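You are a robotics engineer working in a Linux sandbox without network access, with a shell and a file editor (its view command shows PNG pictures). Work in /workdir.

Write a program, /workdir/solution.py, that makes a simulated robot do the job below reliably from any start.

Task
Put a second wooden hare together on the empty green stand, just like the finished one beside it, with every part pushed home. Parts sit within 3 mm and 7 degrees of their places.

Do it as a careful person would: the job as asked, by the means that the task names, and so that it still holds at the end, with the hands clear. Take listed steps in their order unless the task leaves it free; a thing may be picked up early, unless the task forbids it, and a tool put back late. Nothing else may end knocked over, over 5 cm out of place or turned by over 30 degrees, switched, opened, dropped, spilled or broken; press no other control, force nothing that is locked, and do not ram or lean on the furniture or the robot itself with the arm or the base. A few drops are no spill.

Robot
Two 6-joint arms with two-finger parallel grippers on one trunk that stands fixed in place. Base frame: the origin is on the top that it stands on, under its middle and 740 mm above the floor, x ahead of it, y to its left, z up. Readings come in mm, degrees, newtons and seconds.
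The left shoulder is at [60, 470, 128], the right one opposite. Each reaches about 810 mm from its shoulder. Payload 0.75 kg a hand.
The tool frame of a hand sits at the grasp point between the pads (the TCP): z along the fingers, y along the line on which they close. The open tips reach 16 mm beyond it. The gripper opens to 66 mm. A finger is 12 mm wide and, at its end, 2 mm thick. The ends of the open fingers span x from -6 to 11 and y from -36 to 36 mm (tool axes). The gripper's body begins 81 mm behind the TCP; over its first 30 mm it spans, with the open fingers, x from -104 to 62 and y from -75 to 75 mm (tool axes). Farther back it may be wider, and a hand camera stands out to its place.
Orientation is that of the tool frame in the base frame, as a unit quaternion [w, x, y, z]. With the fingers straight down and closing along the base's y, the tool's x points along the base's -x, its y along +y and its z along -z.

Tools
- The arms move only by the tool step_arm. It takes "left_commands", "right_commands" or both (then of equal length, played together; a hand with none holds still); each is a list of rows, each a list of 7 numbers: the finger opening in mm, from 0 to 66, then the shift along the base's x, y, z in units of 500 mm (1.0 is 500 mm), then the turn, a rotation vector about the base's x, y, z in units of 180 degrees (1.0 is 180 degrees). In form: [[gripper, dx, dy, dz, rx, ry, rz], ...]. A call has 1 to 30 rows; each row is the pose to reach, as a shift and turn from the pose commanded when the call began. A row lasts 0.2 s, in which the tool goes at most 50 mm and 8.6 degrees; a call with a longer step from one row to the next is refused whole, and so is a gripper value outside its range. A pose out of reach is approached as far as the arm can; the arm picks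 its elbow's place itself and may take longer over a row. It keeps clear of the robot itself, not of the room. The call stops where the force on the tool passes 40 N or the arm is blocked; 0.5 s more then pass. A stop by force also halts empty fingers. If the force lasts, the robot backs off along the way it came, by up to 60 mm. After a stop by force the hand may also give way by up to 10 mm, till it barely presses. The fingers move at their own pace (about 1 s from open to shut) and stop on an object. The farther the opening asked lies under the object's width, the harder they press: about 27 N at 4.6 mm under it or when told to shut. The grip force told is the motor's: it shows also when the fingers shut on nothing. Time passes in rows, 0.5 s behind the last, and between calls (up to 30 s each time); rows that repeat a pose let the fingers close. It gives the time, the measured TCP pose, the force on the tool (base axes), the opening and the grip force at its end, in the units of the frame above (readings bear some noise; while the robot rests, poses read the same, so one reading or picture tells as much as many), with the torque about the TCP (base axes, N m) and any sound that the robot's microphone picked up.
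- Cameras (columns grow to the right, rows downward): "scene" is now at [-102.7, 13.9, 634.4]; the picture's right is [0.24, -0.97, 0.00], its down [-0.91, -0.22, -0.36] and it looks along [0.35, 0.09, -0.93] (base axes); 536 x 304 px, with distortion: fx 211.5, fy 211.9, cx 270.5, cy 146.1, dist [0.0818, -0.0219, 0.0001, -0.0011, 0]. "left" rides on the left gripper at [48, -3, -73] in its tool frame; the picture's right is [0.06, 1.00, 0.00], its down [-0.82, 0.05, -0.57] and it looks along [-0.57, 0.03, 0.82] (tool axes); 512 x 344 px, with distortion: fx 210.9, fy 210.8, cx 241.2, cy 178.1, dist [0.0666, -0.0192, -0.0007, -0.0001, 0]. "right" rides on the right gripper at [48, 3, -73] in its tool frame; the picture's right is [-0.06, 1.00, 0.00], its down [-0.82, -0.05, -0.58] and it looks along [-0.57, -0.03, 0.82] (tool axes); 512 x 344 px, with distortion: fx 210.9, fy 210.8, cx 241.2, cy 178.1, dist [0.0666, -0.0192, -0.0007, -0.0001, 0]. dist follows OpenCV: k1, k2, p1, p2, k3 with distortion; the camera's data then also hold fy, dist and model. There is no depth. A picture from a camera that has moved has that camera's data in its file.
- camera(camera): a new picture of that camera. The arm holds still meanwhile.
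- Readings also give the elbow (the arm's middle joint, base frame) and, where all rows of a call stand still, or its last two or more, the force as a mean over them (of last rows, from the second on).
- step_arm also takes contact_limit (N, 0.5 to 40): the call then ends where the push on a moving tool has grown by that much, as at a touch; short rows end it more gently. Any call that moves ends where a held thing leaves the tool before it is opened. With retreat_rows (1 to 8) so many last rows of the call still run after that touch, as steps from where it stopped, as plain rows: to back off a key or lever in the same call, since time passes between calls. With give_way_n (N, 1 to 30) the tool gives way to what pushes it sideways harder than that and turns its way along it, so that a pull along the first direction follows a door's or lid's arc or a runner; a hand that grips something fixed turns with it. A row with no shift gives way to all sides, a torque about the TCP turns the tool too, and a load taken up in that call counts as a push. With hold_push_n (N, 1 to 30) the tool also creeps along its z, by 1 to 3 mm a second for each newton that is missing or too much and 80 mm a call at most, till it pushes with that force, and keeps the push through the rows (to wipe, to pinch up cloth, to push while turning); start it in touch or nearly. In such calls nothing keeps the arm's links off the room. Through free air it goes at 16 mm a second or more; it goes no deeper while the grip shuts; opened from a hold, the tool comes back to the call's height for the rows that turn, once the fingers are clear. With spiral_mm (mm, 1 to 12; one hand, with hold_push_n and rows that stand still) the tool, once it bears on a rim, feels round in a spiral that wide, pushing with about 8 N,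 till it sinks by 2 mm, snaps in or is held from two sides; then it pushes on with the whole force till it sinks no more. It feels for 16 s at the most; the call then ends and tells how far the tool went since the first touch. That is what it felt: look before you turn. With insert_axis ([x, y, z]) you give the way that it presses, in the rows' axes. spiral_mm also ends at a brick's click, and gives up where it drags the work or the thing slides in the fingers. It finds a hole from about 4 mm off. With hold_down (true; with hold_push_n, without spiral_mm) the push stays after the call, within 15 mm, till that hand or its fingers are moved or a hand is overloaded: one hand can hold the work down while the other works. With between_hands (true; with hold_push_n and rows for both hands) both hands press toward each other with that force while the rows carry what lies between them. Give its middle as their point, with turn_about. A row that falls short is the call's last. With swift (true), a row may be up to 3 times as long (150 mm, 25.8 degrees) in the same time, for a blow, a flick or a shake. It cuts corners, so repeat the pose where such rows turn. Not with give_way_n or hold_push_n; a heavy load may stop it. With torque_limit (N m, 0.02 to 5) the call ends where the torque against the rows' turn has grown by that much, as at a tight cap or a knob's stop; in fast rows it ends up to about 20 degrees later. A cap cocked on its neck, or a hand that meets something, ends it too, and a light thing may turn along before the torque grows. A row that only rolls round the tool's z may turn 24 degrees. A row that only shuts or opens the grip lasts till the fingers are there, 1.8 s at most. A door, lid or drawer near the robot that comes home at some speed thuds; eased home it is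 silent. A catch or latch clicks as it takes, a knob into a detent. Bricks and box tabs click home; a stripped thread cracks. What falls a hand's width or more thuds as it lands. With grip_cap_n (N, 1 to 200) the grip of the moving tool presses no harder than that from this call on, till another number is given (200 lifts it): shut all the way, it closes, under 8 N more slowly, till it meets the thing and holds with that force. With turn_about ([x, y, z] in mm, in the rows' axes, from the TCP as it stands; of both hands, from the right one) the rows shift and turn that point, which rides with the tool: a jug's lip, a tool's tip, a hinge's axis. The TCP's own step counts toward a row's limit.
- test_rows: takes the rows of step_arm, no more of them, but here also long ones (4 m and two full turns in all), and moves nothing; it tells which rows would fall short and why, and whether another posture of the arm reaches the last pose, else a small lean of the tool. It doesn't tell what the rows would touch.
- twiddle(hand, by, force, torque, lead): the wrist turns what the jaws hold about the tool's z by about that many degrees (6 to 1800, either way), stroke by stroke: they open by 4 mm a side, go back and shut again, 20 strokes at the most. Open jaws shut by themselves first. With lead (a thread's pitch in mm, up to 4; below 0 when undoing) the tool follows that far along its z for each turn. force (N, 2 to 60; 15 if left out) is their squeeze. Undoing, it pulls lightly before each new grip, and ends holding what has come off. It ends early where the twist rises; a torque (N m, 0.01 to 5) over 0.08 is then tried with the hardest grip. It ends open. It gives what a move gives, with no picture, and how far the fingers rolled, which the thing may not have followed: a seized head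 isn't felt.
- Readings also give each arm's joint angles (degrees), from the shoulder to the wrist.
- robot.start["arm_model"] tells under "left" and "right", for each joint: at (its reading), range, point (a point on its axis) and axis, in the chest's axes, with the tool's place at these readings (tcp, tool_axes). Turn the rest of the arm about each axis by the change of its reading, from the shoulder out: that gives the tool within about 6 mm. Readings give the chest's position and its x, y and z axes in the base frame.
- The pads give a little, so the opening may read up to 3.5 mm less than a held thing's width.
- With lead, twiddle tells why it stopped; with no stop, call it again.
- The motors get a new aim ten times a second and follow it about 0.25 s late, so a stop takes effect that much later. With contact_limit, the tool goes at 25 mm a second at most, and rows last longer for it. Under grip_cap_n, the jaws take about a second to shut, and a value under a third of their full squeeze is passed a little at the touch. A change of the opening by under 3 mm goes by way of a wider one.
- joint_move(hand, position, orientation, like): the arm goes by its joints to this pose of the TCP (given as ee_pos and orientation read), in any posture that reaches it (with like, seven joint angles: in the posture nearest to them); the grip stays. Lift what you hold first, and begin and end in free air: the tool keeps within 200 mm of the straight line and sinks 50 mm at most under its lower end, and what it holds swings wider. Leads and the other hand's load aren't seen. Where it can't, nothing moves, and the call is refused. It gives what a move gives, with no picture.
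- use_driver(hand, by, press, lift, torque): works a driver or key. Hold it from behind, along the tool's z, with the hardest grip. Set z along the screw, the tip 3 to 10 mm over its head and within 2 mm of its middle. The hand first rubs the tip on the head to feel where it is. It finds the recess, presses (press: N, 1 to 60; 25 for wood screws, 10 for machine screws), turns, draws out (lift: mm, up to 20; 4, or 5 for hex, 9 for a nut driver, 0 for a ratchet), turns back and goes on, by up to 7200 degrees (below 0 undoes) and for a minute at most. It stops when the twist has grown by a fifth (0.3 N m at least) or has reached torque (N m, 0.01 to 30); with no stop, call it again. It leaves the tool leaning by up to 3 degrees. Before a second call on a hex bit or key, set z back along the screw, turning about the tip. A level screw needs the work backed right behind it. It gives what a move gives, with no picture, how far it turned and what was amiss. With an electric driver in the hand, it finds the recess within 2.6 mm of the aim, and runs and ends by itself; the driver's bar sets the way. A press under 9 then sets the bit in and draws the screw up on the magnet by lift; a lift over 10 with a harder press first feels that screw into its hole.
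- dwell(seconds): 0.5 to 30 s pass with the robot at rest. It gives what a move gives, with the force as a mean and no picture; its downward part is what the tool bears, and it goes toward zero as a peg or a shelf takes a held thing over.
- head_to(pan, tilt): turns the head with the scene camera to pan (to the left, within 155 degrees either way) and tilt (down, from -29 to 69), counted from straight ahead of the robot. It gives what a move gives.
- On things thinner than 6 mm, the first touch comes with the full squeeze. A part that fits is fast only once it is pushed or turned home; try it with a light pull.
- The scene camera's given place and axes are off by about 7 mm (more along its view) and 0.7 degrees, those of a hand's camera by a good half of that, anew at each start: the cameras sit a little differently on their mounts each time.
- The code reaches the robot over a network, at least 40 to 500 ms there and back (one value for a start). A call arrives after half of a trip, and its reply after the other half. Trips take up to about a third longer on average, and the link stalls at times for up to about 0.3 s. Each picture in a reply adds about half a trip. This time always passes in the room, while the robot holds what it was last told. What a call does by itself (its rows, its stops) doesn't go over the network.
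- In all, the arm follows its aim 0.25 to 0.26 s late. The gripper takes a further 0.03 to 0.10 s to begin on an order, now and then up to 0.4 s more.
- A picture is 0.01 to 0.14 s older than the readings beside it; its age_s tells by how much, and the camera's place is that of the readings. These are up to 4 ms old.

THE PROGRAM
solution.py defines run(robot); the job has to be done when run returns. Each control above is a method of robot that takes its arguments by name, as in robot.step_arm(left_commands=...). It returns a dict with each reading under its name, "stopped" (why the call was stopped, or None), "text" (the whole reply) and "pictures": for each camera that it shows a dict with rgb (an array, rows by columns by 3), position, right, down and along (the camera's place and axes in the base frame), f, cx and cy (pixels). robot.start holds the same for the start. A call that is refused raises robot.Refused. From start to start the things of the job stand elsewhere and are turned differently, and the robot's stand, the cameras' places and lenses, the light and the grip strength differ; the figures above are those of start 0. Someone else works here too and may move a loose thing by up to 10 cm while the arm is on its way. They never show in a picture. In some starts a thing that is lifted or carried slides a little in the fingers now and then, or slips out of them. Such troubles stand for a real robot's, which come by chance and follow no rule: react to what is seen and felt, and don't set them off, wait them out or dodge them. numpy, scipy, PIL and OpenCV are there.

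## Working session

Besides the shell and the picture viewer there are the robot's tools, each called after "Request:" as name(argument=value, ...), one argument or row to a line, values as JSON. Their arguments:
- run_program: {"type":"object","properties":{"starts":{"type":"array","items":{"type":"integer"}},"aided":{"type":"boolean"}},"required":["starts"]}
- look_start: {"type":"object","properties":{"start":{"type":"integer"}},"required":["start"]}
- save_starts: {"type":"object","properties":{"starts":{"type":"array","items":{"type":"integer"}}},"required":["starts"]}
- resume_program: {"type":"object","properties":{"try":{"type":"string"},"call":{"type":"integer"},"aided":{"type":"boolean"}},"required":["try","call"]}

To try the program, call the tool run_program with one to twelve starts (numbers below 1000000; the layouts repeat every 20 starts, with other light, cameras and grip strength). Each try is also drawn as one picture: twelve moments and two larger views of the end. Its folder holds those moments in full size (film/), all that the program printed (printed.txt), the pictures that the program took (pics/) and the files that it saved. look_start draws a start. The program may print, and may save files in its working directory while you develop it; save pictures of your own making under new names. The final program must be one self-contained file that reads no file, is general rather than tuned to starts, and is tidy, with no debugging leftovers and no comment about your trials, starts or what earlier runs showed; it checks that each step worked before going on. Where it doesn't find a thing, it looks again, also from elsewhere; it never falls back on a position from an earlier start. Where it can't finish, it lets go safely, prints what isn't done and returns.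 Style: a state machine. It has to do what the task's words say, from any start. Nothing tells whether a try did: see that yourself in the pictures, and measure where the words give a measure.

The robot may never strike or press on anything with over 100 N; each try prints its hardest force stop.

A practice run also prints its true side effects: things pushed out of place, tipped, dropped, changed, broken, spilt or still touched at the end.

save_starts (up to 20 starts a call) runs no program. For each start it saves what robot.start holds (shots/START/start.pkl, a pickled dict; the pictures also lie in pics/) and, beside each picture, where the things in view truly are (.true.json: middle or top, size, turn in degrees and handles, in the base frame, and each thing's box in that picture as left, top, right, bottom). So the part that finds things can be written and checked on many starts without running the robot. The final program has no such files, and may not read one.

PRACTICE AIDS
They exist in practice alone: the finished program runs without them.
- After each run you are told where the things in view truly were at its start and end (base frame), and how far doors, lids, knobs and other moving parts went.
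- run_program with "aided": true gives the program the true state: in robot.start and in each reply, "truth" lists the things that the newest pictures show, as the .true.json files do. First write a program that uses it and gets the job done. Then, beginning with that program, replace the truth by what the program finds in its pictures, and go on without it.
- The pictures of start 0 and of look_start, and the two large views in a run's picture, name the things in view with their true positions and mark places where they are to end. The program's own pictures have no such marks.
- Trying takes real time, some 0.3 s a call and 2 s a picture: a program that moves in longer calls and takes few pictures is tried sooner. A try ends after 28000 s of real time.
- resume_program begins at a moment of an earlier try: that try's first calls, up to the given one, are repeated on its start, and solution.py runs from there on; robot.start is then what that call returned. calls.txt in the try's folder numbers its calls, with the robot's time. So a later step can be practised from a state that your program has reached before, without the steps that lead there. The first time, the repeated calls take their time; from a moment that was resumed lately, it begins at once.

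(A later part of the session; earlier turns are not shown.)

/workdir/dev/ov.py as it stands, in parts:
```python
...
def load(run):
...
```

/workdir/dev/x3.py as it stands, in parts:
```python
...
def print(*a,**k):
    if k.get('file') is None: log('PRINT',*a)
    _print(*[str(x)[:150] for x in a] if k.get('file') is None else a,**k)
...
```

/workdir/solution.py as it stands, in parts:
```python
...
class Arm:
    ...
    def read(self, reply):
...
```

Request:
run_program(
  starts=[140,141,143,145,147,148,150,152,156,158],
  aided=false,
)

```text
start 140: the program ran to its end; ended at 1486 s after 731 calls; force stops 0; side effects: none; picture: runs/038_start140/film.png
truly, at the start (base frame, mm): hare feet middle [100.0, 60.0, 11.0], turned 13.0 degrees; hare body middle [369.0, -246.0, 27.0], turned 89.0 degrees; hare arm middle [113.0, -40.0, 26.0], turned 74.0 degrees; hare arm middle [213.0, 148.0, 26.0], turned 124.0 degrees; bow collar middle [116.0, -276.0, 10.0], turned -102.0 degrees; hare head middle [304.0, 40.0, 20.0], turned -70.0 degrees; hare ear middle [150.0, 128.0, 39.0], turned 90.0 degrees; hare ear middle [150.0, 180.0, 39.0], turned 90.0 degrees; peg egg middle [336.0, -156.0, 22.0], turned -92.0 degrees; hare stand middle [190.0, 20.0, 27.0], turned 90.0 degrees; project board middle [195.0, 20.0, 10.0], turned 90.0 degrees; finished wooden hare middle [190.0, 282.0, 98.0], turned 90.0 degrees
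truly, at the end (base frame, mm): hare body middle [177.0, 16.0, 73.0], turned 88.0 degrees; hare arm middle [181.0, 37.0, 62.0], turned 88.0 degrees; hare arm middle [180.0, -4.0, 62.0], turned -92.0 degrees; bow collar middle [183.0, 16.0, 99.0], turned 88.0 degrees; hare head middle [181.0, 16.0, 120.0], turned 88.0 degrees; hare ear middle [180.0, 7.0, 157.0], turned 88.0 degrees; hare ear middle [181.0, 26.0, 157.0], turned 87.0 degrees; peg egg middle [211.0, 54.0, 33.0], turned 88.0 degrees; finished wooden hare middle [190.0, 282.0, 98.0], turned 90.0 degrees; egg-shaped soap middle [80.0, -640.0, 9.0], turned 10.0 degrees
The hare is complete.

start 141: the program ran to its end; ended at 1215 s after 725 calls; force stops 0; side effects: none; picture: runs/038_start141/film.png
truly, at the start (base frame, mm): hare feet middle [86.0, 114.0, 5.0], turned 179.0 degrees; hare body middle [446.0, -227.0, 22.0], turned -116.0 degrees; hare arm middle [297.0, -193.0, 26.0], turned -107.0 degrees; hare arm middle [168.0, 201.0, 26.0], turned -62.0 degrees; bow collar middle [393.0, 127.0, 4.0], turned 12.0 degrees; hare head middle [182.0, -50.0, 23.0], turned -147.0 degrees; hare ear middle [200.0, 178.0, 39.0], turned 90.0 degrees; hare ear middle [200.0, 230.0, 39.0], turned 90.0 degrees; peg egg middle [380.0, -36.0, 22.0], turned 117.0 degrees; finished wooden hare middle [240.0, 332.0, 98.0], turned 90.0 degrees; hare stand middle [240.0, 70.0, 27.0], turned 90.0 degrees; project board middle [245.0, 70.0, 10.0], turned 90.0 degrees
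truly, at the end (base frame, mm): hare feet middle [244.0, 72.0, 27.0], turned 91.0 degrees; hare body middle [224.0, 72.0, 73.0], turned 93.0 degrees; hare arm middle [227.0, 92.0, 62.0], turned 93.0 degrees; hare arm middle [229.0, 51.0, 62.0], turned -87.0 degrees; bow collar middle [231.0, 72.0, 99.0], turned 93.0 degrees; hare head middle [228.0, 72.0, 120.0], turned 93.0 degrees; hare ear middle [227.0, 81.0, 157.0], turned 93.0 degrees; hare ear middle [229.0, 62.0, 157.0], turned 93.0 degrees; peg egg middle [256.0, 113.0, 33.0], turned 93.0 degrees; finished wooden hare middle [240.0, 333.0, 98.0], turned 90.0 degrees; egg-shaped soap middle [130.0, -590.0, 9.0], turned 10.0 degrees
The hare is complete.

start 143: the program ran to its end; ended at 1366 s after 852 calls; force stops 0; side effects: none; picture: runs/038_start143/film.png
truly, at the start (base frame, mm): hare feet middle [294.0, 73.0, 10.0], turned 30.0 degrees; hare body middle [2.0, -199.0, 28.0], turned -60.0 degrees; hare arm middle [218.0, -342.0, 9.0], turned -5.0 degrees; hare arm middle [74.0, -116.0, 20.0], turned 22.0 degrees; bow collar middle [198.0, -102.0, 10.0], turned -7.0 degrees; hare head middle [305.0, -259.0, 20.0], turned 28.0 degrees; hare ear middle [150.0, 128.0, 39.0], turned 90.0 degrees; hare ear middle [150.0, 180.0, 39.0], turned 90.0 degrees; peg egg middle [327.0, -34.0, 22.0], turned 165.0 degrees; hare stand middle [190.0, 20.0, 27.0], turned 90.0 degrees; project board middle [195.0, 20.0, 10.0], turned 90.0 degrees; finished wooden hare middle [190.0, 282.0, 98.0], turned 90.0 degrees
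truly, at the end (base frame, mm): hare feet middle [195.0, 13.0, 27.0], turned 90.0 degrees; hare body middle [176.0, 14.0, 73.0], turned 91.0 degrees; hare arm middle [180.0, 34.0, 62.0], turned 91.0 degrees; hare arm middle [180.0, -7.0, 62.0], turned -89.0 degrees; bow collar middle [183.0, 14.0, 99.0], turned 91.0 degrees; hare head middle [180.0, 14.0, 120.0], turned 91.0 degrees; hare ear middle [180.0, 4.0, 157.0], turned 92.0 degrees; hare ear middle [180.0, 23.0, 157.0], turned 91.0 degrees; peg egg middle [209.0, 53.0, 33.0], turned 1.0 degrees; finished wooden hare middle [190.0, 283.0, 98.0], turned 90.0 degrees; egg-shaped soap middle [80.0, -640.0, 9.0], turned 10.0 degrees
The hare is complete.

start 145: the program ran to its end; ended at 1418 s after 930 calls; force stops 1, the hardest at 48 N; side effects: none; picture: runs/038_start145/film.png
truly, at the start (base frame, mm): hare feet middle [144.0, -279.0, 11.0], turned 16.0 degrees; hare body middle [368.0, 85.0, 22.0], turned -151.0 degrees; hare arm middle [72.0, -94.0, 9.0], turned -101.0 degrees; hare arm middle [48.0, 178.0, 20.0], turned -56.0 degrees; bow collar middle [171.0, -178.0, 10.0], turned -88.0 degrees; hare head middle [331.0, -201.0, 17.0], turned -126.0 degrees; hare ear middle [150.0, 128.0, 39.0], turned 90.0 degrees; hare ear middle [150.0, 180.0, 39.0], turned 90.0 degrees; peg egg middle [244.0, -120.0, 28.0], turned 42.0 degrees; finished wooden hare middle [190.0, 282.0, 98.0], turned 90.0 degrees; hare stand middle [190.0, 20.0, 27.0], turned 90.0 degrees; project board middle [195.0, 20.0, 10.0], turned 90.0 degrees
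truly, at the end (base frame, mm): hare feet middle [197.0, 30.0, 27.0], turned 89.0 degrees; hare body middle [178.0, 31.0, 73.0], turned 91.0 degrees; hare arm middle [182.0, 10.0, 62.0], turned -89.0 degrees; hare arm middle [181.0, 52.0, 62.0], turned 91.0 degrees; bow collar middle [184.0, 31.0, 99.0], turned 91.0 degrees; hare head middle [181.0, 31.0, 120.0], turned 91.0 degrees; hare ear middle [181.0, 40.0, 157.0], turned 91.0 degrees; hare ear middle [182.0, 21.0, 157.0], turned 91.0 degrees; peg egg middle [211.0, 70.0, 33.0], turned 1.0 degrees; finished wooden hare middle [190.0, 282.0, 98.0], turned 90.0 degrees; egg-shaped soap middle [80.0, -640.0, 9.0], turned 10.0 degrees
Setback: stopped in row 1 (right hand): the force on the tool passed its limit at 48 N (the readings are from after the stop); the commanded pose is now the measured one
The hare is complete.

start 147: the program ran to its end; ended at 1128 s after 668 calls; force stops 0; side effects: none; picture: runs/038_start147/film.png
truly, at the start (base frame, mm): hare feet middle [383.0, -24.0, 5.0], turned 52.0 degrees; hare body middle [73.0, -244.0, 42.0], turned 46.0 degrees; hare arm middle [170.0, -179.0, 26.0], turned 76.0 degrees; hare arm middle [213.0, -114.0, 26.0], turned 95.0 degrees; bow collar middle [262.0, -306.0, 10.0], turned 9.0 degrees; hare head middle [290.0, -146.0, 23.0], turned 106.0 degrees; hare ear middle [200.0, 128.0, 39.0], turned 90.0 degrees; hare ear middle [200.0, 180.0, 39.0], turned 90.0 degrees; peg egg middle [82.0, -16.0, 22.0], turned 156.0 degrees; hare stand middle [240.0, 20.0, 27.0], turned 90.0 degrees; project board middle [245.0, 20.0, 10.0], turned 90.0 degrees; finished wooden hare middle [240.0, 282.0, 98.0], turned 90.0 degrees
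truly, at the end (base frame, mm): hare feet middle [248.0, 26.0, 27.0], turned 88.0 degrees; hare body middle [229.0, 26.0, 73.0], turned 88.0 degrees; hare arm middle [234.0, 47.0, 62.0], turned 88.0 degrees; hare arm middle [233.0, 6.0, 62.0], turned -92.0 degrees; bow collar middle [236.0, 26.0, 99.0], turned 89.0 degrees; hare head middle [233.0, 26.0, 120.0], turned 89.0 degrees; hare ear middle [233.0, 16.0, 157.0], turned 89.0 degrees; hare ear middle [234.0, 35.0, 157.0], turned 89.0 degrees; peg egg middle [264.0, 65.0, 33.0], turned -1.0 degrees; finished wooden hare middle [240.0, 282.0, 98.0], turned 90.0 degrees; egg-shaped soap middle [130.0, -640.0, 9.0], turned 10.0 degrees
The hare is complete.

start 148: the program ran to its end; ended at 1279 s after 744 calls; force stops 0; side effects: none; picture: runs/038_start148/film.png
truly, at the start (base frame, mm): hare feet middle [344.0, -173.0, 5.0], turned 44.0 degrees; hare body middle [224.0, -112.0, 48.0], turned -63.0 degrees; hare arm middle [63.0, -20.0, 9.0], turned 100.0 degrees; hare arm middle [335.0, 4.0, 20.0], turned 110.0 degrees; bow collar middle [155.0, -315.0, 9.0], turned -79.0 degrees; hare head middle [317.0, -303.0, 17.0], turned -35.0 degrees; hare ear middle [150.0, 128.0, 39.0], turned 90.0 degrees; hare ear middle [150.0, 180.0, 39.0], turned 90.0 degrees; peg egg middle [65.0, 82.0, 22.0], turned -168.0 degrees; hare stand middle [190.0, 20.0, 27.0], turned 90.0 degrees; project board middle [195.0, 20.0, 10.0], turned 90.0 degrees; finished wooden hare middle [190.0, 282.0, 98.0], turned 90.0 degrees
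truly, at the end (base frame, mm): hare body middle [177.0, 18.0, 73.0], turned 90.0 degrees; hare arm middle [180.0, 39.0, 62.0], turned 90.0 degrees; hare arm middle [181.0, -2.0, 62.0], turned -90.0 degrees; bow collar middle [183.0, 19.0, 99.0], turned 90.0 degrees; hare head middle [180.0, 19.0, 120.0], turned 90.0 degrees; hare ear middle [180.0, 28.0, 157.0], turned 90.0 degrees; hare ear middle [180.0, 9.0, 157.0], turned 90.0 degrees; peg egg middle [210.0, 58.0, 33.0], turned -90.0 degrees; finished wooden hare middle [190.0, 282.0, 98.0], turned 90.0 degrees; egg-shaped soap middle [80.0, -640.0, 9.0], turned 10.0 degrees
The hare is complete.

start 150: the program ran to its end; ended at 1455 s after 729 calls; force stops 0; side effects: none; picture: runs/038_start150/film.png
truly, at the start (base frame, mm): hare feet middle [85.0, -233.0, 8.0], turned 170.0 degrees; hare body middle [367.0, -241.0, 28.0], turned 91.0 degrees; hare arm middle [67.0, -155.0, 20.0], turned -49.0 degrees; hare arm middle [178.0, -190.0, 26.0], turned -147.0 degrees; bow collar middle [221.0, -297.0, 10.0], turned -123.0 degrees; hare head middle [338.0, -36.0, 17.0], turned 32.0 degrees; hare ear middle [150.0, 128.0, 39.0], turned 90.0 degrees; hare ear middle [150.0, 180.0, 39.0], turned 90.0 degrees; peg egg middle [339.0, 78.0, 22.0], turned 21.0 degrees; finished wooden hare middle [190.0, 282.0, 98.0], turned 90.0 degrees
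truly, at the end (base frame, mm): hare feet middle [198.0, 25.0, 27.0], turned 87.0 degrees; hare body middle [179.0, 27.0, 73.0], turned 89.0 degrees; hare arm middle [183.0, 48.0, 62.0], turned 89.0 degrees; hare arm middle [182.0, 6.0, 62.0], turned -91.0 degrees; bow collar middle [186.0, 26.0, 99.0], turned 89.0 degrees; hare head middle [183.0, 26.0, 120.0], turned 89.0 degrees; hare ear middle [183.0, 36.0, 157.0], turned 89.0 degrees; hare ear middle [182.0, 17.0, 157.0], turned 89.0 degrees; peg egg middle [213.0, 65.0, 33.0], turned -88.0 degrees; finished wooden hare middle [190.0, 282.0, 98.0], turned 90.0 degrees; egg-shaped soap middle [80.0, -640.0, 9.0], turned 10.0 degrees
Setback: the feet slipped in the fingers
The hare is complete.

start 152: the program ran to its end; ended at 1222 s after 701 calls; force stops 0; side effects: none; picture: runs/038_start152/film.png
truly, at the start (base frame, mm): hare feet middle [347.0, -73.0, 5.0], turned 158.0 degrees; hare body middle [33.0, -202.0, 28.0], turned -82.0 degrees; hare arm middle [189.0, -245.0, 26.0], turned 66.0 degrees; hare arm middle [268.0, 153.0, 26.0], turned -130.0 degrees; bow collar middle [256.0, -154.0, 10.0], turned -133.0 degrees; hare head middle [123.0, -76.0, 23.0], turned 12.0 degrees; hare ear middle [150.0, 178.0, 39.0], turned 90.0 degrees; hare ear middle [150.0, 230.0, 39.0], turned 90.0 degrees; peg egg middle [275.0, 10.0, 28.0], turned 43.0 degrees; hare stand middle [190.0, 70.0, 27.0], turned 90.0 degrees; project board middle [195.0, 70.0, 10.0], turned 90.0 degrees; finished wooden hare middle [190.0, 332.0, 98.0], turned 90.0 degrees
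truly, at the end (base frame, mm): hare feet middle [197.0, 69.0, 27.0], turned 89.0 degrees; hare body middle [178.0, 70.0, 73.0], turned 91.0 degrees; hare arm middle [182.0, 48.0, 62.0], turned -89.0 degrees; hare arm middle [181.0, 90.0, 62.0], turned 91.0 degrees; bow collar middle [184.0, 70.0, 99.0], turned 92.0 degrees; hare head middle [181.0, 70.0, 120.0], turned 92.0 degrees; hare ear middle [181.0, 79.0, 157.0], turned 91.0 degrees; hare ear middle [182.0, 60.0, 157.0], turned 94.0 degrees; peg egg middle [211.0, 109.0, 33.0], turned -89.0 degrees; finished wooden hare middle [190.0, 332.0, 98.0], turned 90.0 degrees; egg-shaped soap middle [80.0, -590.0, 9.0], turned 10.0 degrees
The hare is complete.

start 156: the program ran to its end; ended at 1224 s after 715 calls; force stops 0; side effects: none; picture: runs/038_start156/film.png
truly, at the start (base frame, mm): hare feet middle [194.0, -268.0, 9.0], turned -78.0 degrees; hare body middle [211.0, -362.0, 22.0], turned 126.0 degrees; hare arm middle [418.0, 32.0, 20.0], turned -178.0 degrees; hare arm middle [366.0, 280.0, 11.0], turned 60.0 degrees; bow collar middle [399.0, 145.0, 4.0], turned 21.0 degrees; hare head middle [230.0, -68.0, 23.0], turned 172.0 degrees; hare ear middle [200.0, 178.0, 39.0], turned 90.0 degrees; hare ear middle [200.0, 230.0, 39.0], turned 90.0 degrees; peg egg middle [152.0, 48.0, 28.0], turned -42.0 degrees; hare stand middle [240.0, 70.0, 27.0], turned 90.0 degrees; project board middle [245.0, 70.0, 10.0], turned 90.0 degrees; finished wooden hare middle [240.0, 332.0, 98.0], turned 90.0 degrees
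truly, at the end (base frame, mm): hare feet middle [245.0, 55.0, 27.0], turned 90.0 degrees; hare body middle [226.0, 54.0, 73.0], turned 92.0 degrees; hare arm middle [229.0, 75.0, 62.0], turned 92.0 degrees; hare arm middle [231.0, 33.0, 62.0], turned -88.0 degrees; bow collar middle [233.0, 55.0, 99.0], turned 92.0 degrees; hare head middle [230.0, 55.0, 120.0], turned 92.0 degrees; hare ear middle [229.0, 64.0, 157.0], turned 94.0 degrees; hare ear middle [230.0, 45.0, 157.0], turned 91.0 degrees; peg egg middle [258.0, 95.0, 33.0], turned 3.0 degrees; finished wooden hare middle [240.0, 332.0, 98.0], turned 90.0 degrees; egg-shaped soap middle [130.0, -590.0, 9.0], turned 10.0 degrees
The hare is complete.

start 158: the program ran to its end; ended at 1403 s after 719 calls; force stops 0; side effects: none; picture: runs/038_start158/film.png
truly, at the start (base frame, mm): hare feet middle [102.0, -155.0, 5.0], turned 133.0 degrees; hare body middle [332.0, 263.0, 48.0], turned 1.0 degrees; hare arm middle [323.0, -202.0, 26.0], turned 61.0 degrees; hare arm middle [367.0, 161.0, 11.0], turned 29.0 degrees; bow collar middle [344.0, -142.0, 9.0], turned -119.0 degrees; hare head middle [369.0, -34.0, 17.0], turned 85.0 degrees; hare ear middle [200.0, 178.0, 39.0], turned 90.0 degrees; hare ear middle [200.0, 230.0, 39.0], turned 90.0 degrees; peg egg middle [422.0, 170.0, 13.0], turned 74.0 degrees; hare stand middle [240.0, 70.0, 27.0], turned 90.0 degrees; project board middle [245.0, 70.0, 10.0], turned 90.0 degrees; finished wooden hare middle [240.0, 332.0, 98.0], turned 90.0 degrees
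truly, at the end (base frame, mm): hare feet middle [244.0, 63.0, 27.0], turned 90.0 degrees; hare body middle [225.0, 63.0, 73.0], turned 91.0 degrees; hare arm middle [229.0, 42.0, 62.0], turned -89.0 degrees; hare arm middle [229.0, 83.0, 62.0], turned 91.0 degrees; bow collar middle [232.0, 63.0, 99.0], turned 91.0 degrees; hare head middle [229.0, 63.0, 120.0], turned 91.0 degrees; hare ear middle [229.0, 54.0, 157.0], turned 91.0 degrees; hare ear middle [229.0, 72.0, 157.0], turned 91.0 degrees; peg egg middle [259.0, 102.0, 33.0], turned -91.0 degrees; finished wooden hare middle [240.0, 332.0, 98.0], turned 90.0 degrees; egg-shaped soap middle [130.0, -590.0, 9.0], turned 10.0 degrees
The hare is complete.
```

```bash
cd /workdir; ls runs/038_start140/pics | tail -n 12; ls runs/038_start140/pics | wc -l; head -5 runs/038_start145/calls.txt | cut -c1-250; grep -n -iE "stop|force" runs/038_start145/calls.txt | head -5 | cut -c1-300; python - <<'E'
import glob,cv2,numpy as np
rows=[]
for s in (140,148):
    f=sorted(glob.glob(f'/workdir/runs/038_start{s}/pics/*.png'),key=lambda x:int(x.split('/')[-1].split('_')[0]))
    f=[x for x in f if 'scene' not in x][-3:]
    print(f); rows.append(np.hstack([cv2.imread(x)[::-1,::-1] for x in f]))
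cv2.imwrite('/workdir/v/a.png',np.vstack(rows))
E
```

```text
745_right.json
745_right.png
759_left.json
759_left.png
768_left.json
768_left.png
771_right.json
771_right.png
774_left.json
774_left.png
777_right.json
777_right.png
422
1 2.1 s step_arm
2 3.8 s step_arm
3 5.1 s head_to
4 5.1 s camera
5 6.9 s camera
['/workdir/runs/038_start140/pics/771_right.png', '/workdir/runs/038_start140/pics/774_left.png', '/workdir/runs/038_start140/pics/777_right.png']
['/workdir/runs/038_start148/pics/785_right.png', '/workdir/runs/038_start148/pics/788_left.png', '/workdir/runs/038_start148/pics/791_right.png']
```

View /workdir/v/a.png

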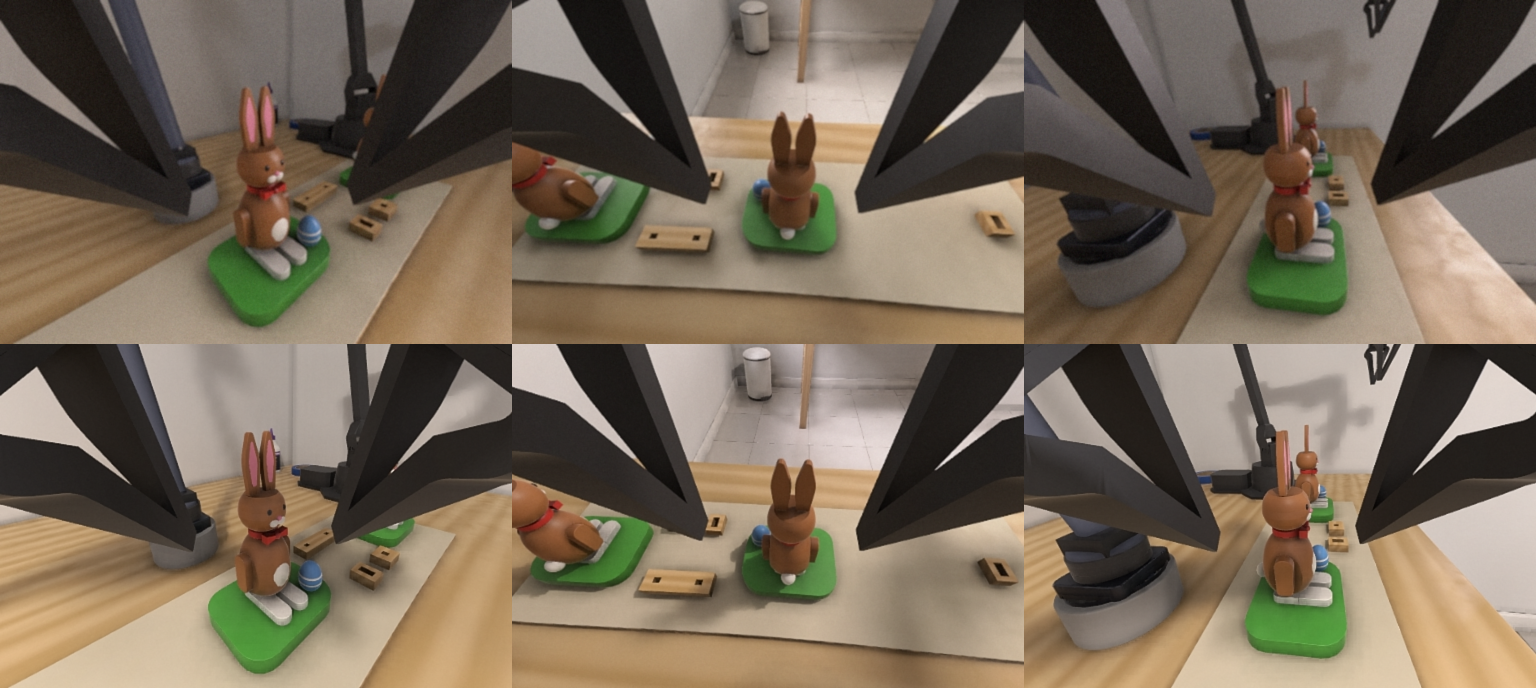

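```bash
cd /workdir/runs/038_start145; cat printed.txt | cut -c1-200; ls; cat pics/$(ls pics | grep json | sed -n 50p) | head -c 700; echo; python - <<'E'
import glob,json
f=sorted(glob.glob('pics/*.json'),key=lambda x:int(x.split('/')[-1].split('_')[0]))
out=[]
for x in f:
    n,c=x.split('/')[-1][:-5].split('_')
    out.append(('\n' if c=='scene' else '')+f'{int(n)}{c[0]}')
print(' '.join(out))
E
wc -l calls.txt
```

```text
Setback: stopped in row 1 (right hand): the force on the tool passed its limit at 48 N (the readings are from after the stop); the commanded pose is now the measured one
The hare is complete.
calls.txt
film
film.png
pics
printed.txt
solution.py
{"position": [253.0, 14.2, 141.9], "right": [-0.0629, -0.998, -0.0037], "down": [-0.7935, 0.0477, 0.6067], "along": [-0.6052, 0.0411, -0.795], "f": 210.9, "cx": 241.2, "cy": 178.1, "fy": 210.8, "dist": [0.0666, -0.0192, -0.0007, -0.0001, 0], "model": "radial", "age_s": 0.027}
0l 
0s 0r 
5s 6l 9l 17l 20l 22l 25l 27l 30l 31r 37r 46r 48r 51r 54r 57r 59r 
64s 67r 69r 72r 78l 83r 87l 91r 93r 96r 98r 101r 103r 107l 110r 113r 117l 121r 123r 126r 131l 
136s 138r 140r 147r 159r 160l 163r 164l 168r 169l 184r 185l 195r 196l 200r 201l 
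207s 209l 211l 219l 224l 225r 227l 228r 234l 235r 248l 249r 256l 257r 261l 262r 
269s 272l 274l 282l 287l 288r 290l 291r 296l 297r 306l 307r 309l 310r 317l 318r 323l 324r 
328s 330r 332r 340r 344r 356r 
360s 363r 365r 372r 375r 387r 
391s 393r 395r 401r 406r 407l 409r 410l 419r 420l 425r 426l 429r 430l 438r 439l 444r 445l 449r 450l 452r 453l 463r 464l 470r 471l 475r 476l 479r 480l 
486s 489l 491l 498l 503l 504r 506l 507r 509l 510r 518l 519r 525l 526r 530l 531r 534l 535r 
540s 542r 544r 552r 556r 557l 559r 560l 563r 564l 578r 579l 581r 582l 586r 587l 593r 594l 609r 610l 615r 616l 621r 622l 625r 626l 628r 629l 635r 636l 651r 652l 658r 659l 663r 664l 668r 669l 680r 681l 687r 688l 694r 695l 699r 700l 
706s 708r 710r 717r 721r 722l 724r 725l 729r 730l 745r 746l 750r 751l 756r 757l 
761s 763l 765l 777l 781l 782r 784l 785r 787l 788r 796l 797r 803l 804r 809l 810r 
816s 818l 820l 831l 835l 836r 838l 839r 843l 844r 859l 860r 867l 868r 872l 873r 876l 877r 892l 893r 900l 901r 905l 906r 908l 909r 911l 912r 916l 917r 931l 932r 935l 936r 939l 940r 943r 947l 950r 953l 958r 969l 972l 976r 979l
930 calls.txt
```

```bash
cd /workdir/runs/038_start145; python - <<'E'
import glob,json,cv2,numpy as np
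ims=[]
for n in (407,420,426,430,439,445,450,464,471,480,557,579,587,610,616,622,626,652,659,664,681,688,695,700):
    f=glob.glob(f'pics/{n:03d}_*.png')[0]; im=cv2.imread(f)[::-1,::-1]; im=cv2.resize(im[60:260,170:370],(250,250),interpolation=cv2.INTER_CUBIC)
    cv2.putText(im,f[5:-4],(3,14),0,.5,(0,255,0),1); ims.append(im)
cv2.imwrite('/workdir/v/a.png',np.vstack([np.hstack(ims[i:i+6]) for i in range(0,24,6)]))
for n in (406,409,419,425,429,438,444,449,452,463,470,475,556,559,563,578,581,586,593,609,615,621,625,628,635,651,658,663,668,680,687,694,699):
    print(n,json.load(open(glob.glob(f'pics/{n:03d}_*.json')[0]))['position'],end='; ')
E
```

```text
406 [179.2, -127.3, 121.3]; 409 [179.8, -123.5, 121.8]; 419 [179.1, -109.3, 120.2]; 425 [179.0, -100.9, 120.9]; 429 [177.3, -119.6, 124.5]; 438 [177.3, -104.9, 122.7]; 444 [176.9, -96.4, 121.7]; 449 [176.4, -111.1, 121.7]; 452 [177.0, -116.0, 120.9]; 463 [177.9, -103.8, 121.7]; 470 [178.1, -92.5, 121.1]; 475 [183.1, -85.4, 119.4]; 556 [224.7, 21.9, 242.5]; 559 [223.6, 25.8, 217.4]; 563 [223.3, 28.1, 211.2]; 578 [223.6, 26.8, 205.5]; 581 [223.6, 27.0, 205.4]; 586 [229.7, 26.8, 216.4]; 593 [228.1, 26.9, 208.9]; 609 [229.3, 29.3, 204.5]; 615 [224.1, 28.9, 206.0]; 621 [224.8, 28.6, 223.6]; 625 [223.2, 24.6, 213.7]; 628 [220.6, 23.5, 222.6]; 635 [220.9, 26.0, 214.0]; 651 [220.7, 23.7, 207.5]; 658 [220.7, 22.8, 207.9]; 663 [225.0, 21.2, 216.8]; 668 [224.7, 21.2, 208.9]; 680 [223.7, 21.8, 205.9]; 687 [224.3, 21.2, 202.0]; 694 [222.9, 15.8, 188.0]; 699 [222.2, 15.9, 234.9]; 
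```

View /workdir/v/a.png

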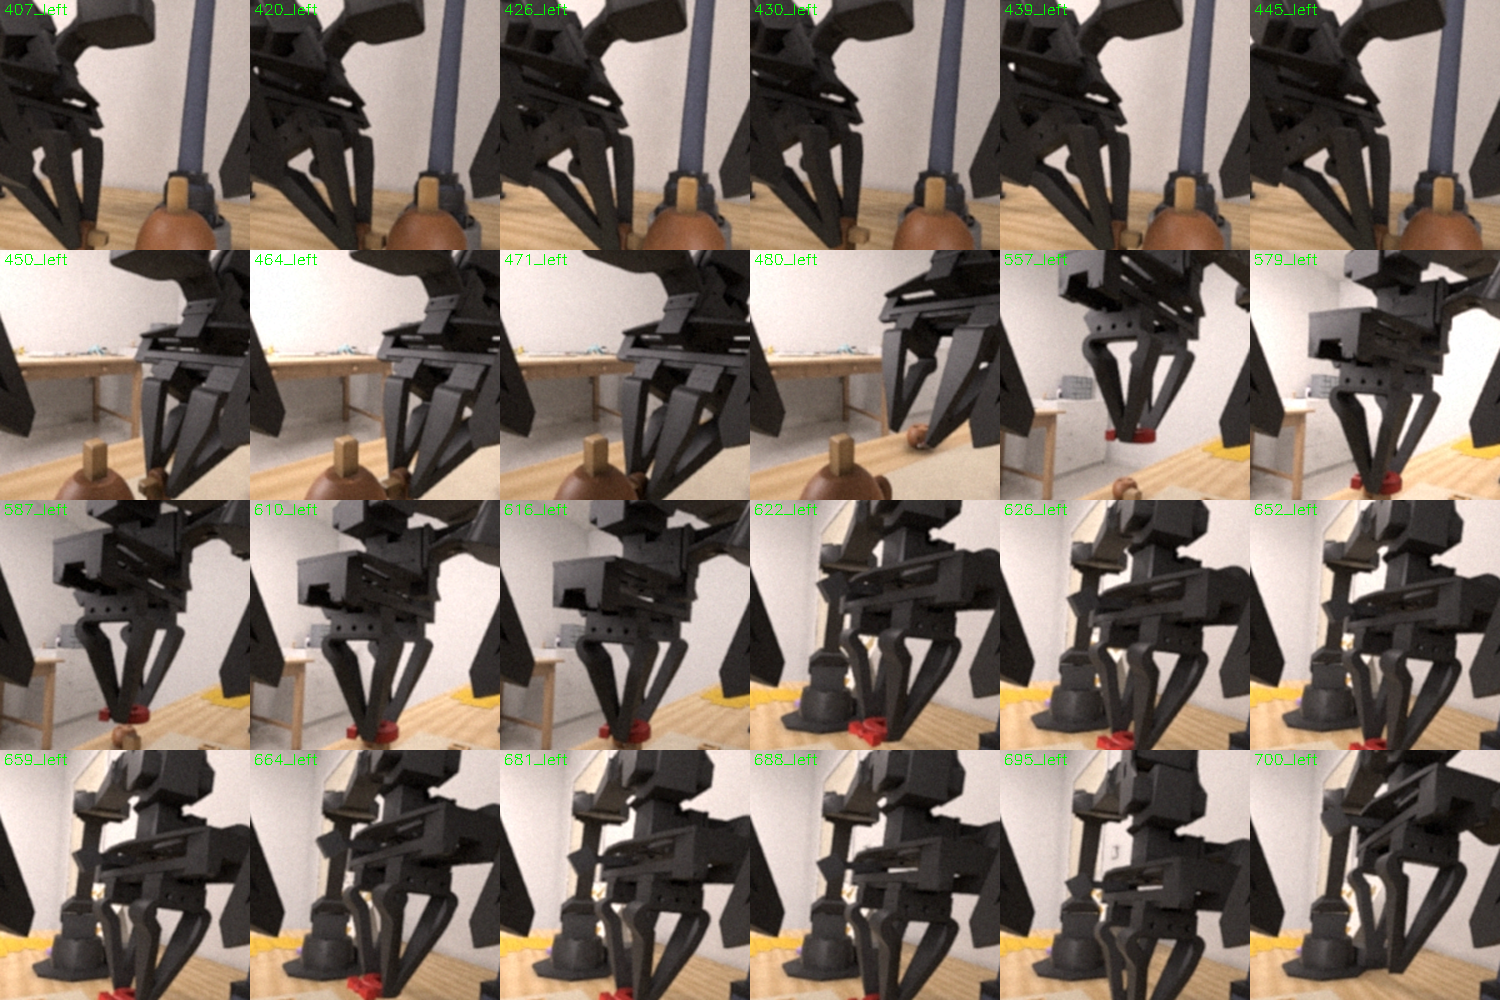

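```bash
cd /workdir/runs/038_start145; awk '$4=="camera"{c++} NR>=105 && NR<=150{printf "%s:%s:%s  ", $1,$2,$4}' calls.txt; echo; ls film; python - <<'E'
import glob,json,cv2,numpy as np
ims=[]
for n in (138,140,147,159):
    f=glob.glob(f'pics/{n:03d}_*.png')[0]; im=cv2.imread(f)[::-1,::-1].copy(); j=json.load(open(f[:-3]+'json')); print(n,j['position'],j['along'],j['right'])
    cv2.putText(im,f[5:-4],(3,14),0,.5,(0,255,0),1); ims.append(im)
cv2.imwrite('/workdir/v/a.png',np.vstack([np.hstack(ims[:2]),np.hstack(ims[2:])]))
E
grep -n -A14 "== choose" ../036_start125/log.txt | head -20 | cut -c1-160
```

```text
105:315.2:camera  106:323.0:step_arm  107:324.0:step_arm  108:325.0:head_to  109:325.1:camera  110:330.4:step_arm  111:330.6:camera  112:332.4:step_arm  113:332.4:camera  114:333.4:step_arm  115:334.1:step_arm  116:334.9:step_arm  117:335.7:step_arm  118:337.2:step_arm  119:338.8:step_arm  120:338.8:camera  121:341.2:step_arm  122:342.0:step_arm  123:342.8:step_arm  124:343.6:step_arm  125:344.3:step_arm  126:345.4:step_arm  127:346.2:step_arm  128:347.9:step_arm  129:351.4:step_arm  130:358.9:step_arm  131:359.2:camera  132:359.3:camera  133:361.2:step_arm  134:361.3:camera  135:361.4:camera  136:362.5:step_arm  137:363.5:step_arm  138:364.3:step_arm  139:364.3:camera  140:364.5:camera  141:365.6:step_arm  142:366.4:step_arm  143:367.2:step_arm  144:368.1:step_arm  145:368.8:step_arm  146:369.6:step_arm  147:370.4:step_arm  148:371.1:step_arm  149:371.9:step_arm  150:372.7:step_arm  
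00_0s.png
01_50s.png
02_91s.png
03_186s.png
04_325s.png
05_428s.png
06_617s.png
07_792s.png
08_911s.png
09_1100s.png
10_1181s.png
11_1418s.png
138 [148.7, -309.5, 144.3] [-0.1489, 0.5633, -0.8127] [-0.9782, -0.2043, 0.0376]
140 [147.6, -308.0, 112.9] [-0.1461, 0.5674, -0.8103] [-0.978, -0.2059, 0.0321]
147 [148.4, -302.1, 120.5] [-0.1452, 0.5662, -0.8114] [-0.98, -0.1951, 0.0393]
159 [249.8, 16.8, 174.6] [-0.5904, 0.0406, -0.8061] [-0.0651, -0.9978, -0.0026]
25:[100] == choose t=359 cpu=183 
26-[103]   stock pic 38 lost [] missing []
27-[103]   -> feet [ 141.9 -265.5    5.6] h-73.8 t0.3 right w 42 open 53 cost 0.0 0.6 z [-0.01 -0.   -1.  ]
28-[103] == pick t=371 cpu=186 feet
29-[105]    loose True [-0.04  0.39 -0.32 -0.3  -0.18  0.06] 0.58/222 pic[39]
30-[107]    loose True [-0.12 -0.23  0.31  0.13  0.05  0.19] 0.53/255 pic[40]
31-[111]    creep left -0.2 strain [0. 0. 0.] calls 4 F [-0.5 -0.8  1.5]
32-[112]    grip 0.0 -> 41.2
33-[114]    held [ 0.12 -0.05 -0.18  0.1  -0.03  0.07] 0.43/289 pic[41] w41.2 0.1s
34-[114] == carry t=386 cpu=188 feet
35-[114]   -> (0, 0) False
36-[114] == approach t=386 cpu=188 feet
37-[115] == post_watcher t=391 cpu=189 feet
38-[117]    watcher (array([102., 174.,  74.]), 'own', array([-42.,   1., 108.])) 2.2s
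39-[119]    hare [-0.64 -0.91 -0.07  0.04 -0.11  0.11] 0.57/233 pic[42] 0.1s
--
75:[159] == choose t=433 cpu=196 
76-[164]   stock pic 54 lost [] missing []
77-[164]   -> egg [ 247.7 -122.    16.6] h33.7 t0.6 left w 26 open 44 cost 0.0 0.0 z [-0.22 -0.46 -0.86]
78-[164] == pick t=449 cpu=201 egg
```

View /workdir/v/a.png

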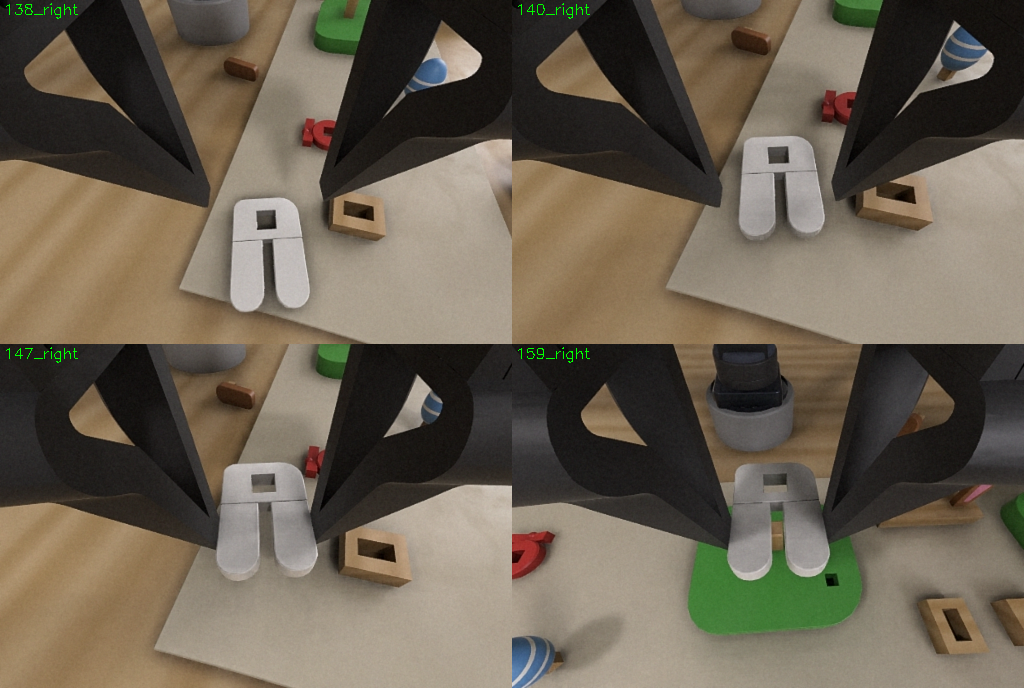

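```bash
cd /workdir; ls -la solution.py; wc -l solution.py; ls dev | head -50; diff <(cat solution.py) <(cat dev/src_038* 2>/dev/null) | head -5; ls
```

```text
-rw-r--r-- 1 agent agent 118214 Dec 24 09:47 solution.py
2324 solution.py
a.log
an10.py
an11.py
an3.pkl
an3.py
an3b.py
an4.py
an5.py
an6.pkl
an6.py
an7.py
an8.py
an9.py
ba1.pkl
ba1.py
ba2.py
base.py
bias.py
bl1.py
bl2.py
bl3.py
bl4.py
build.py
col1.py
det1.py
e1.py
e2.py
e3.py
e4.py
e5.py
e6.py
e7.py
e8.py
ed.py
eg1.py
eg2.py
eg3.pkl
eg3.py
eg4.py
fake.py
fit_finger.py
fit_hare.py
fit_parts.py
fit_stand.py
fs1.py
fs2.py
fz.py
hooks.py
hz1.pkl
hz1.py
1,2324d0
< """Puts the second wooden hare together on the empty green stand.
< 
< Things are found by fitting their shapes to the edges in the pictures. One hand brings each part to its seat while
< the other hand's camera watches. The state machine is the class Job, at the end of this file.
dev
pics
runs
shots
solution.py
src
start0
v
```

```bash
cd /workdir; ls -d dev/src_038*; ls dev/src_038* | head -30; ls runs | tail -15; md5sum solution.py; find runs -name 'solution*.py' | tail -3; python -c "import ast;ast.parse(open('solution.py').read());print('ok')"; grep -n "open(\|pickle\|imwrite\|truth\|np.save\|np.load" solution.py
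```

```text
dev/src_038
a_geometry.py
b_shapes.py
c_parts.py
d_vision.py
e_arm.py
f_room.py
g_planner.py
h_finder.py
i_job.py
038_start141
038_start143
038_start145
038_start147
038_start148
038_start150
038_start152
038_start156
038_start158
fake_start1
fake_start14
fake_start15
fake_start7
fake_start8
fake_start9
971182607d1f4b843769f655ea970b0d  solution.py
runs/038_start140/solution.py
runs/011_start22/solution.py
runs/037_start130/solution.py
ok
```

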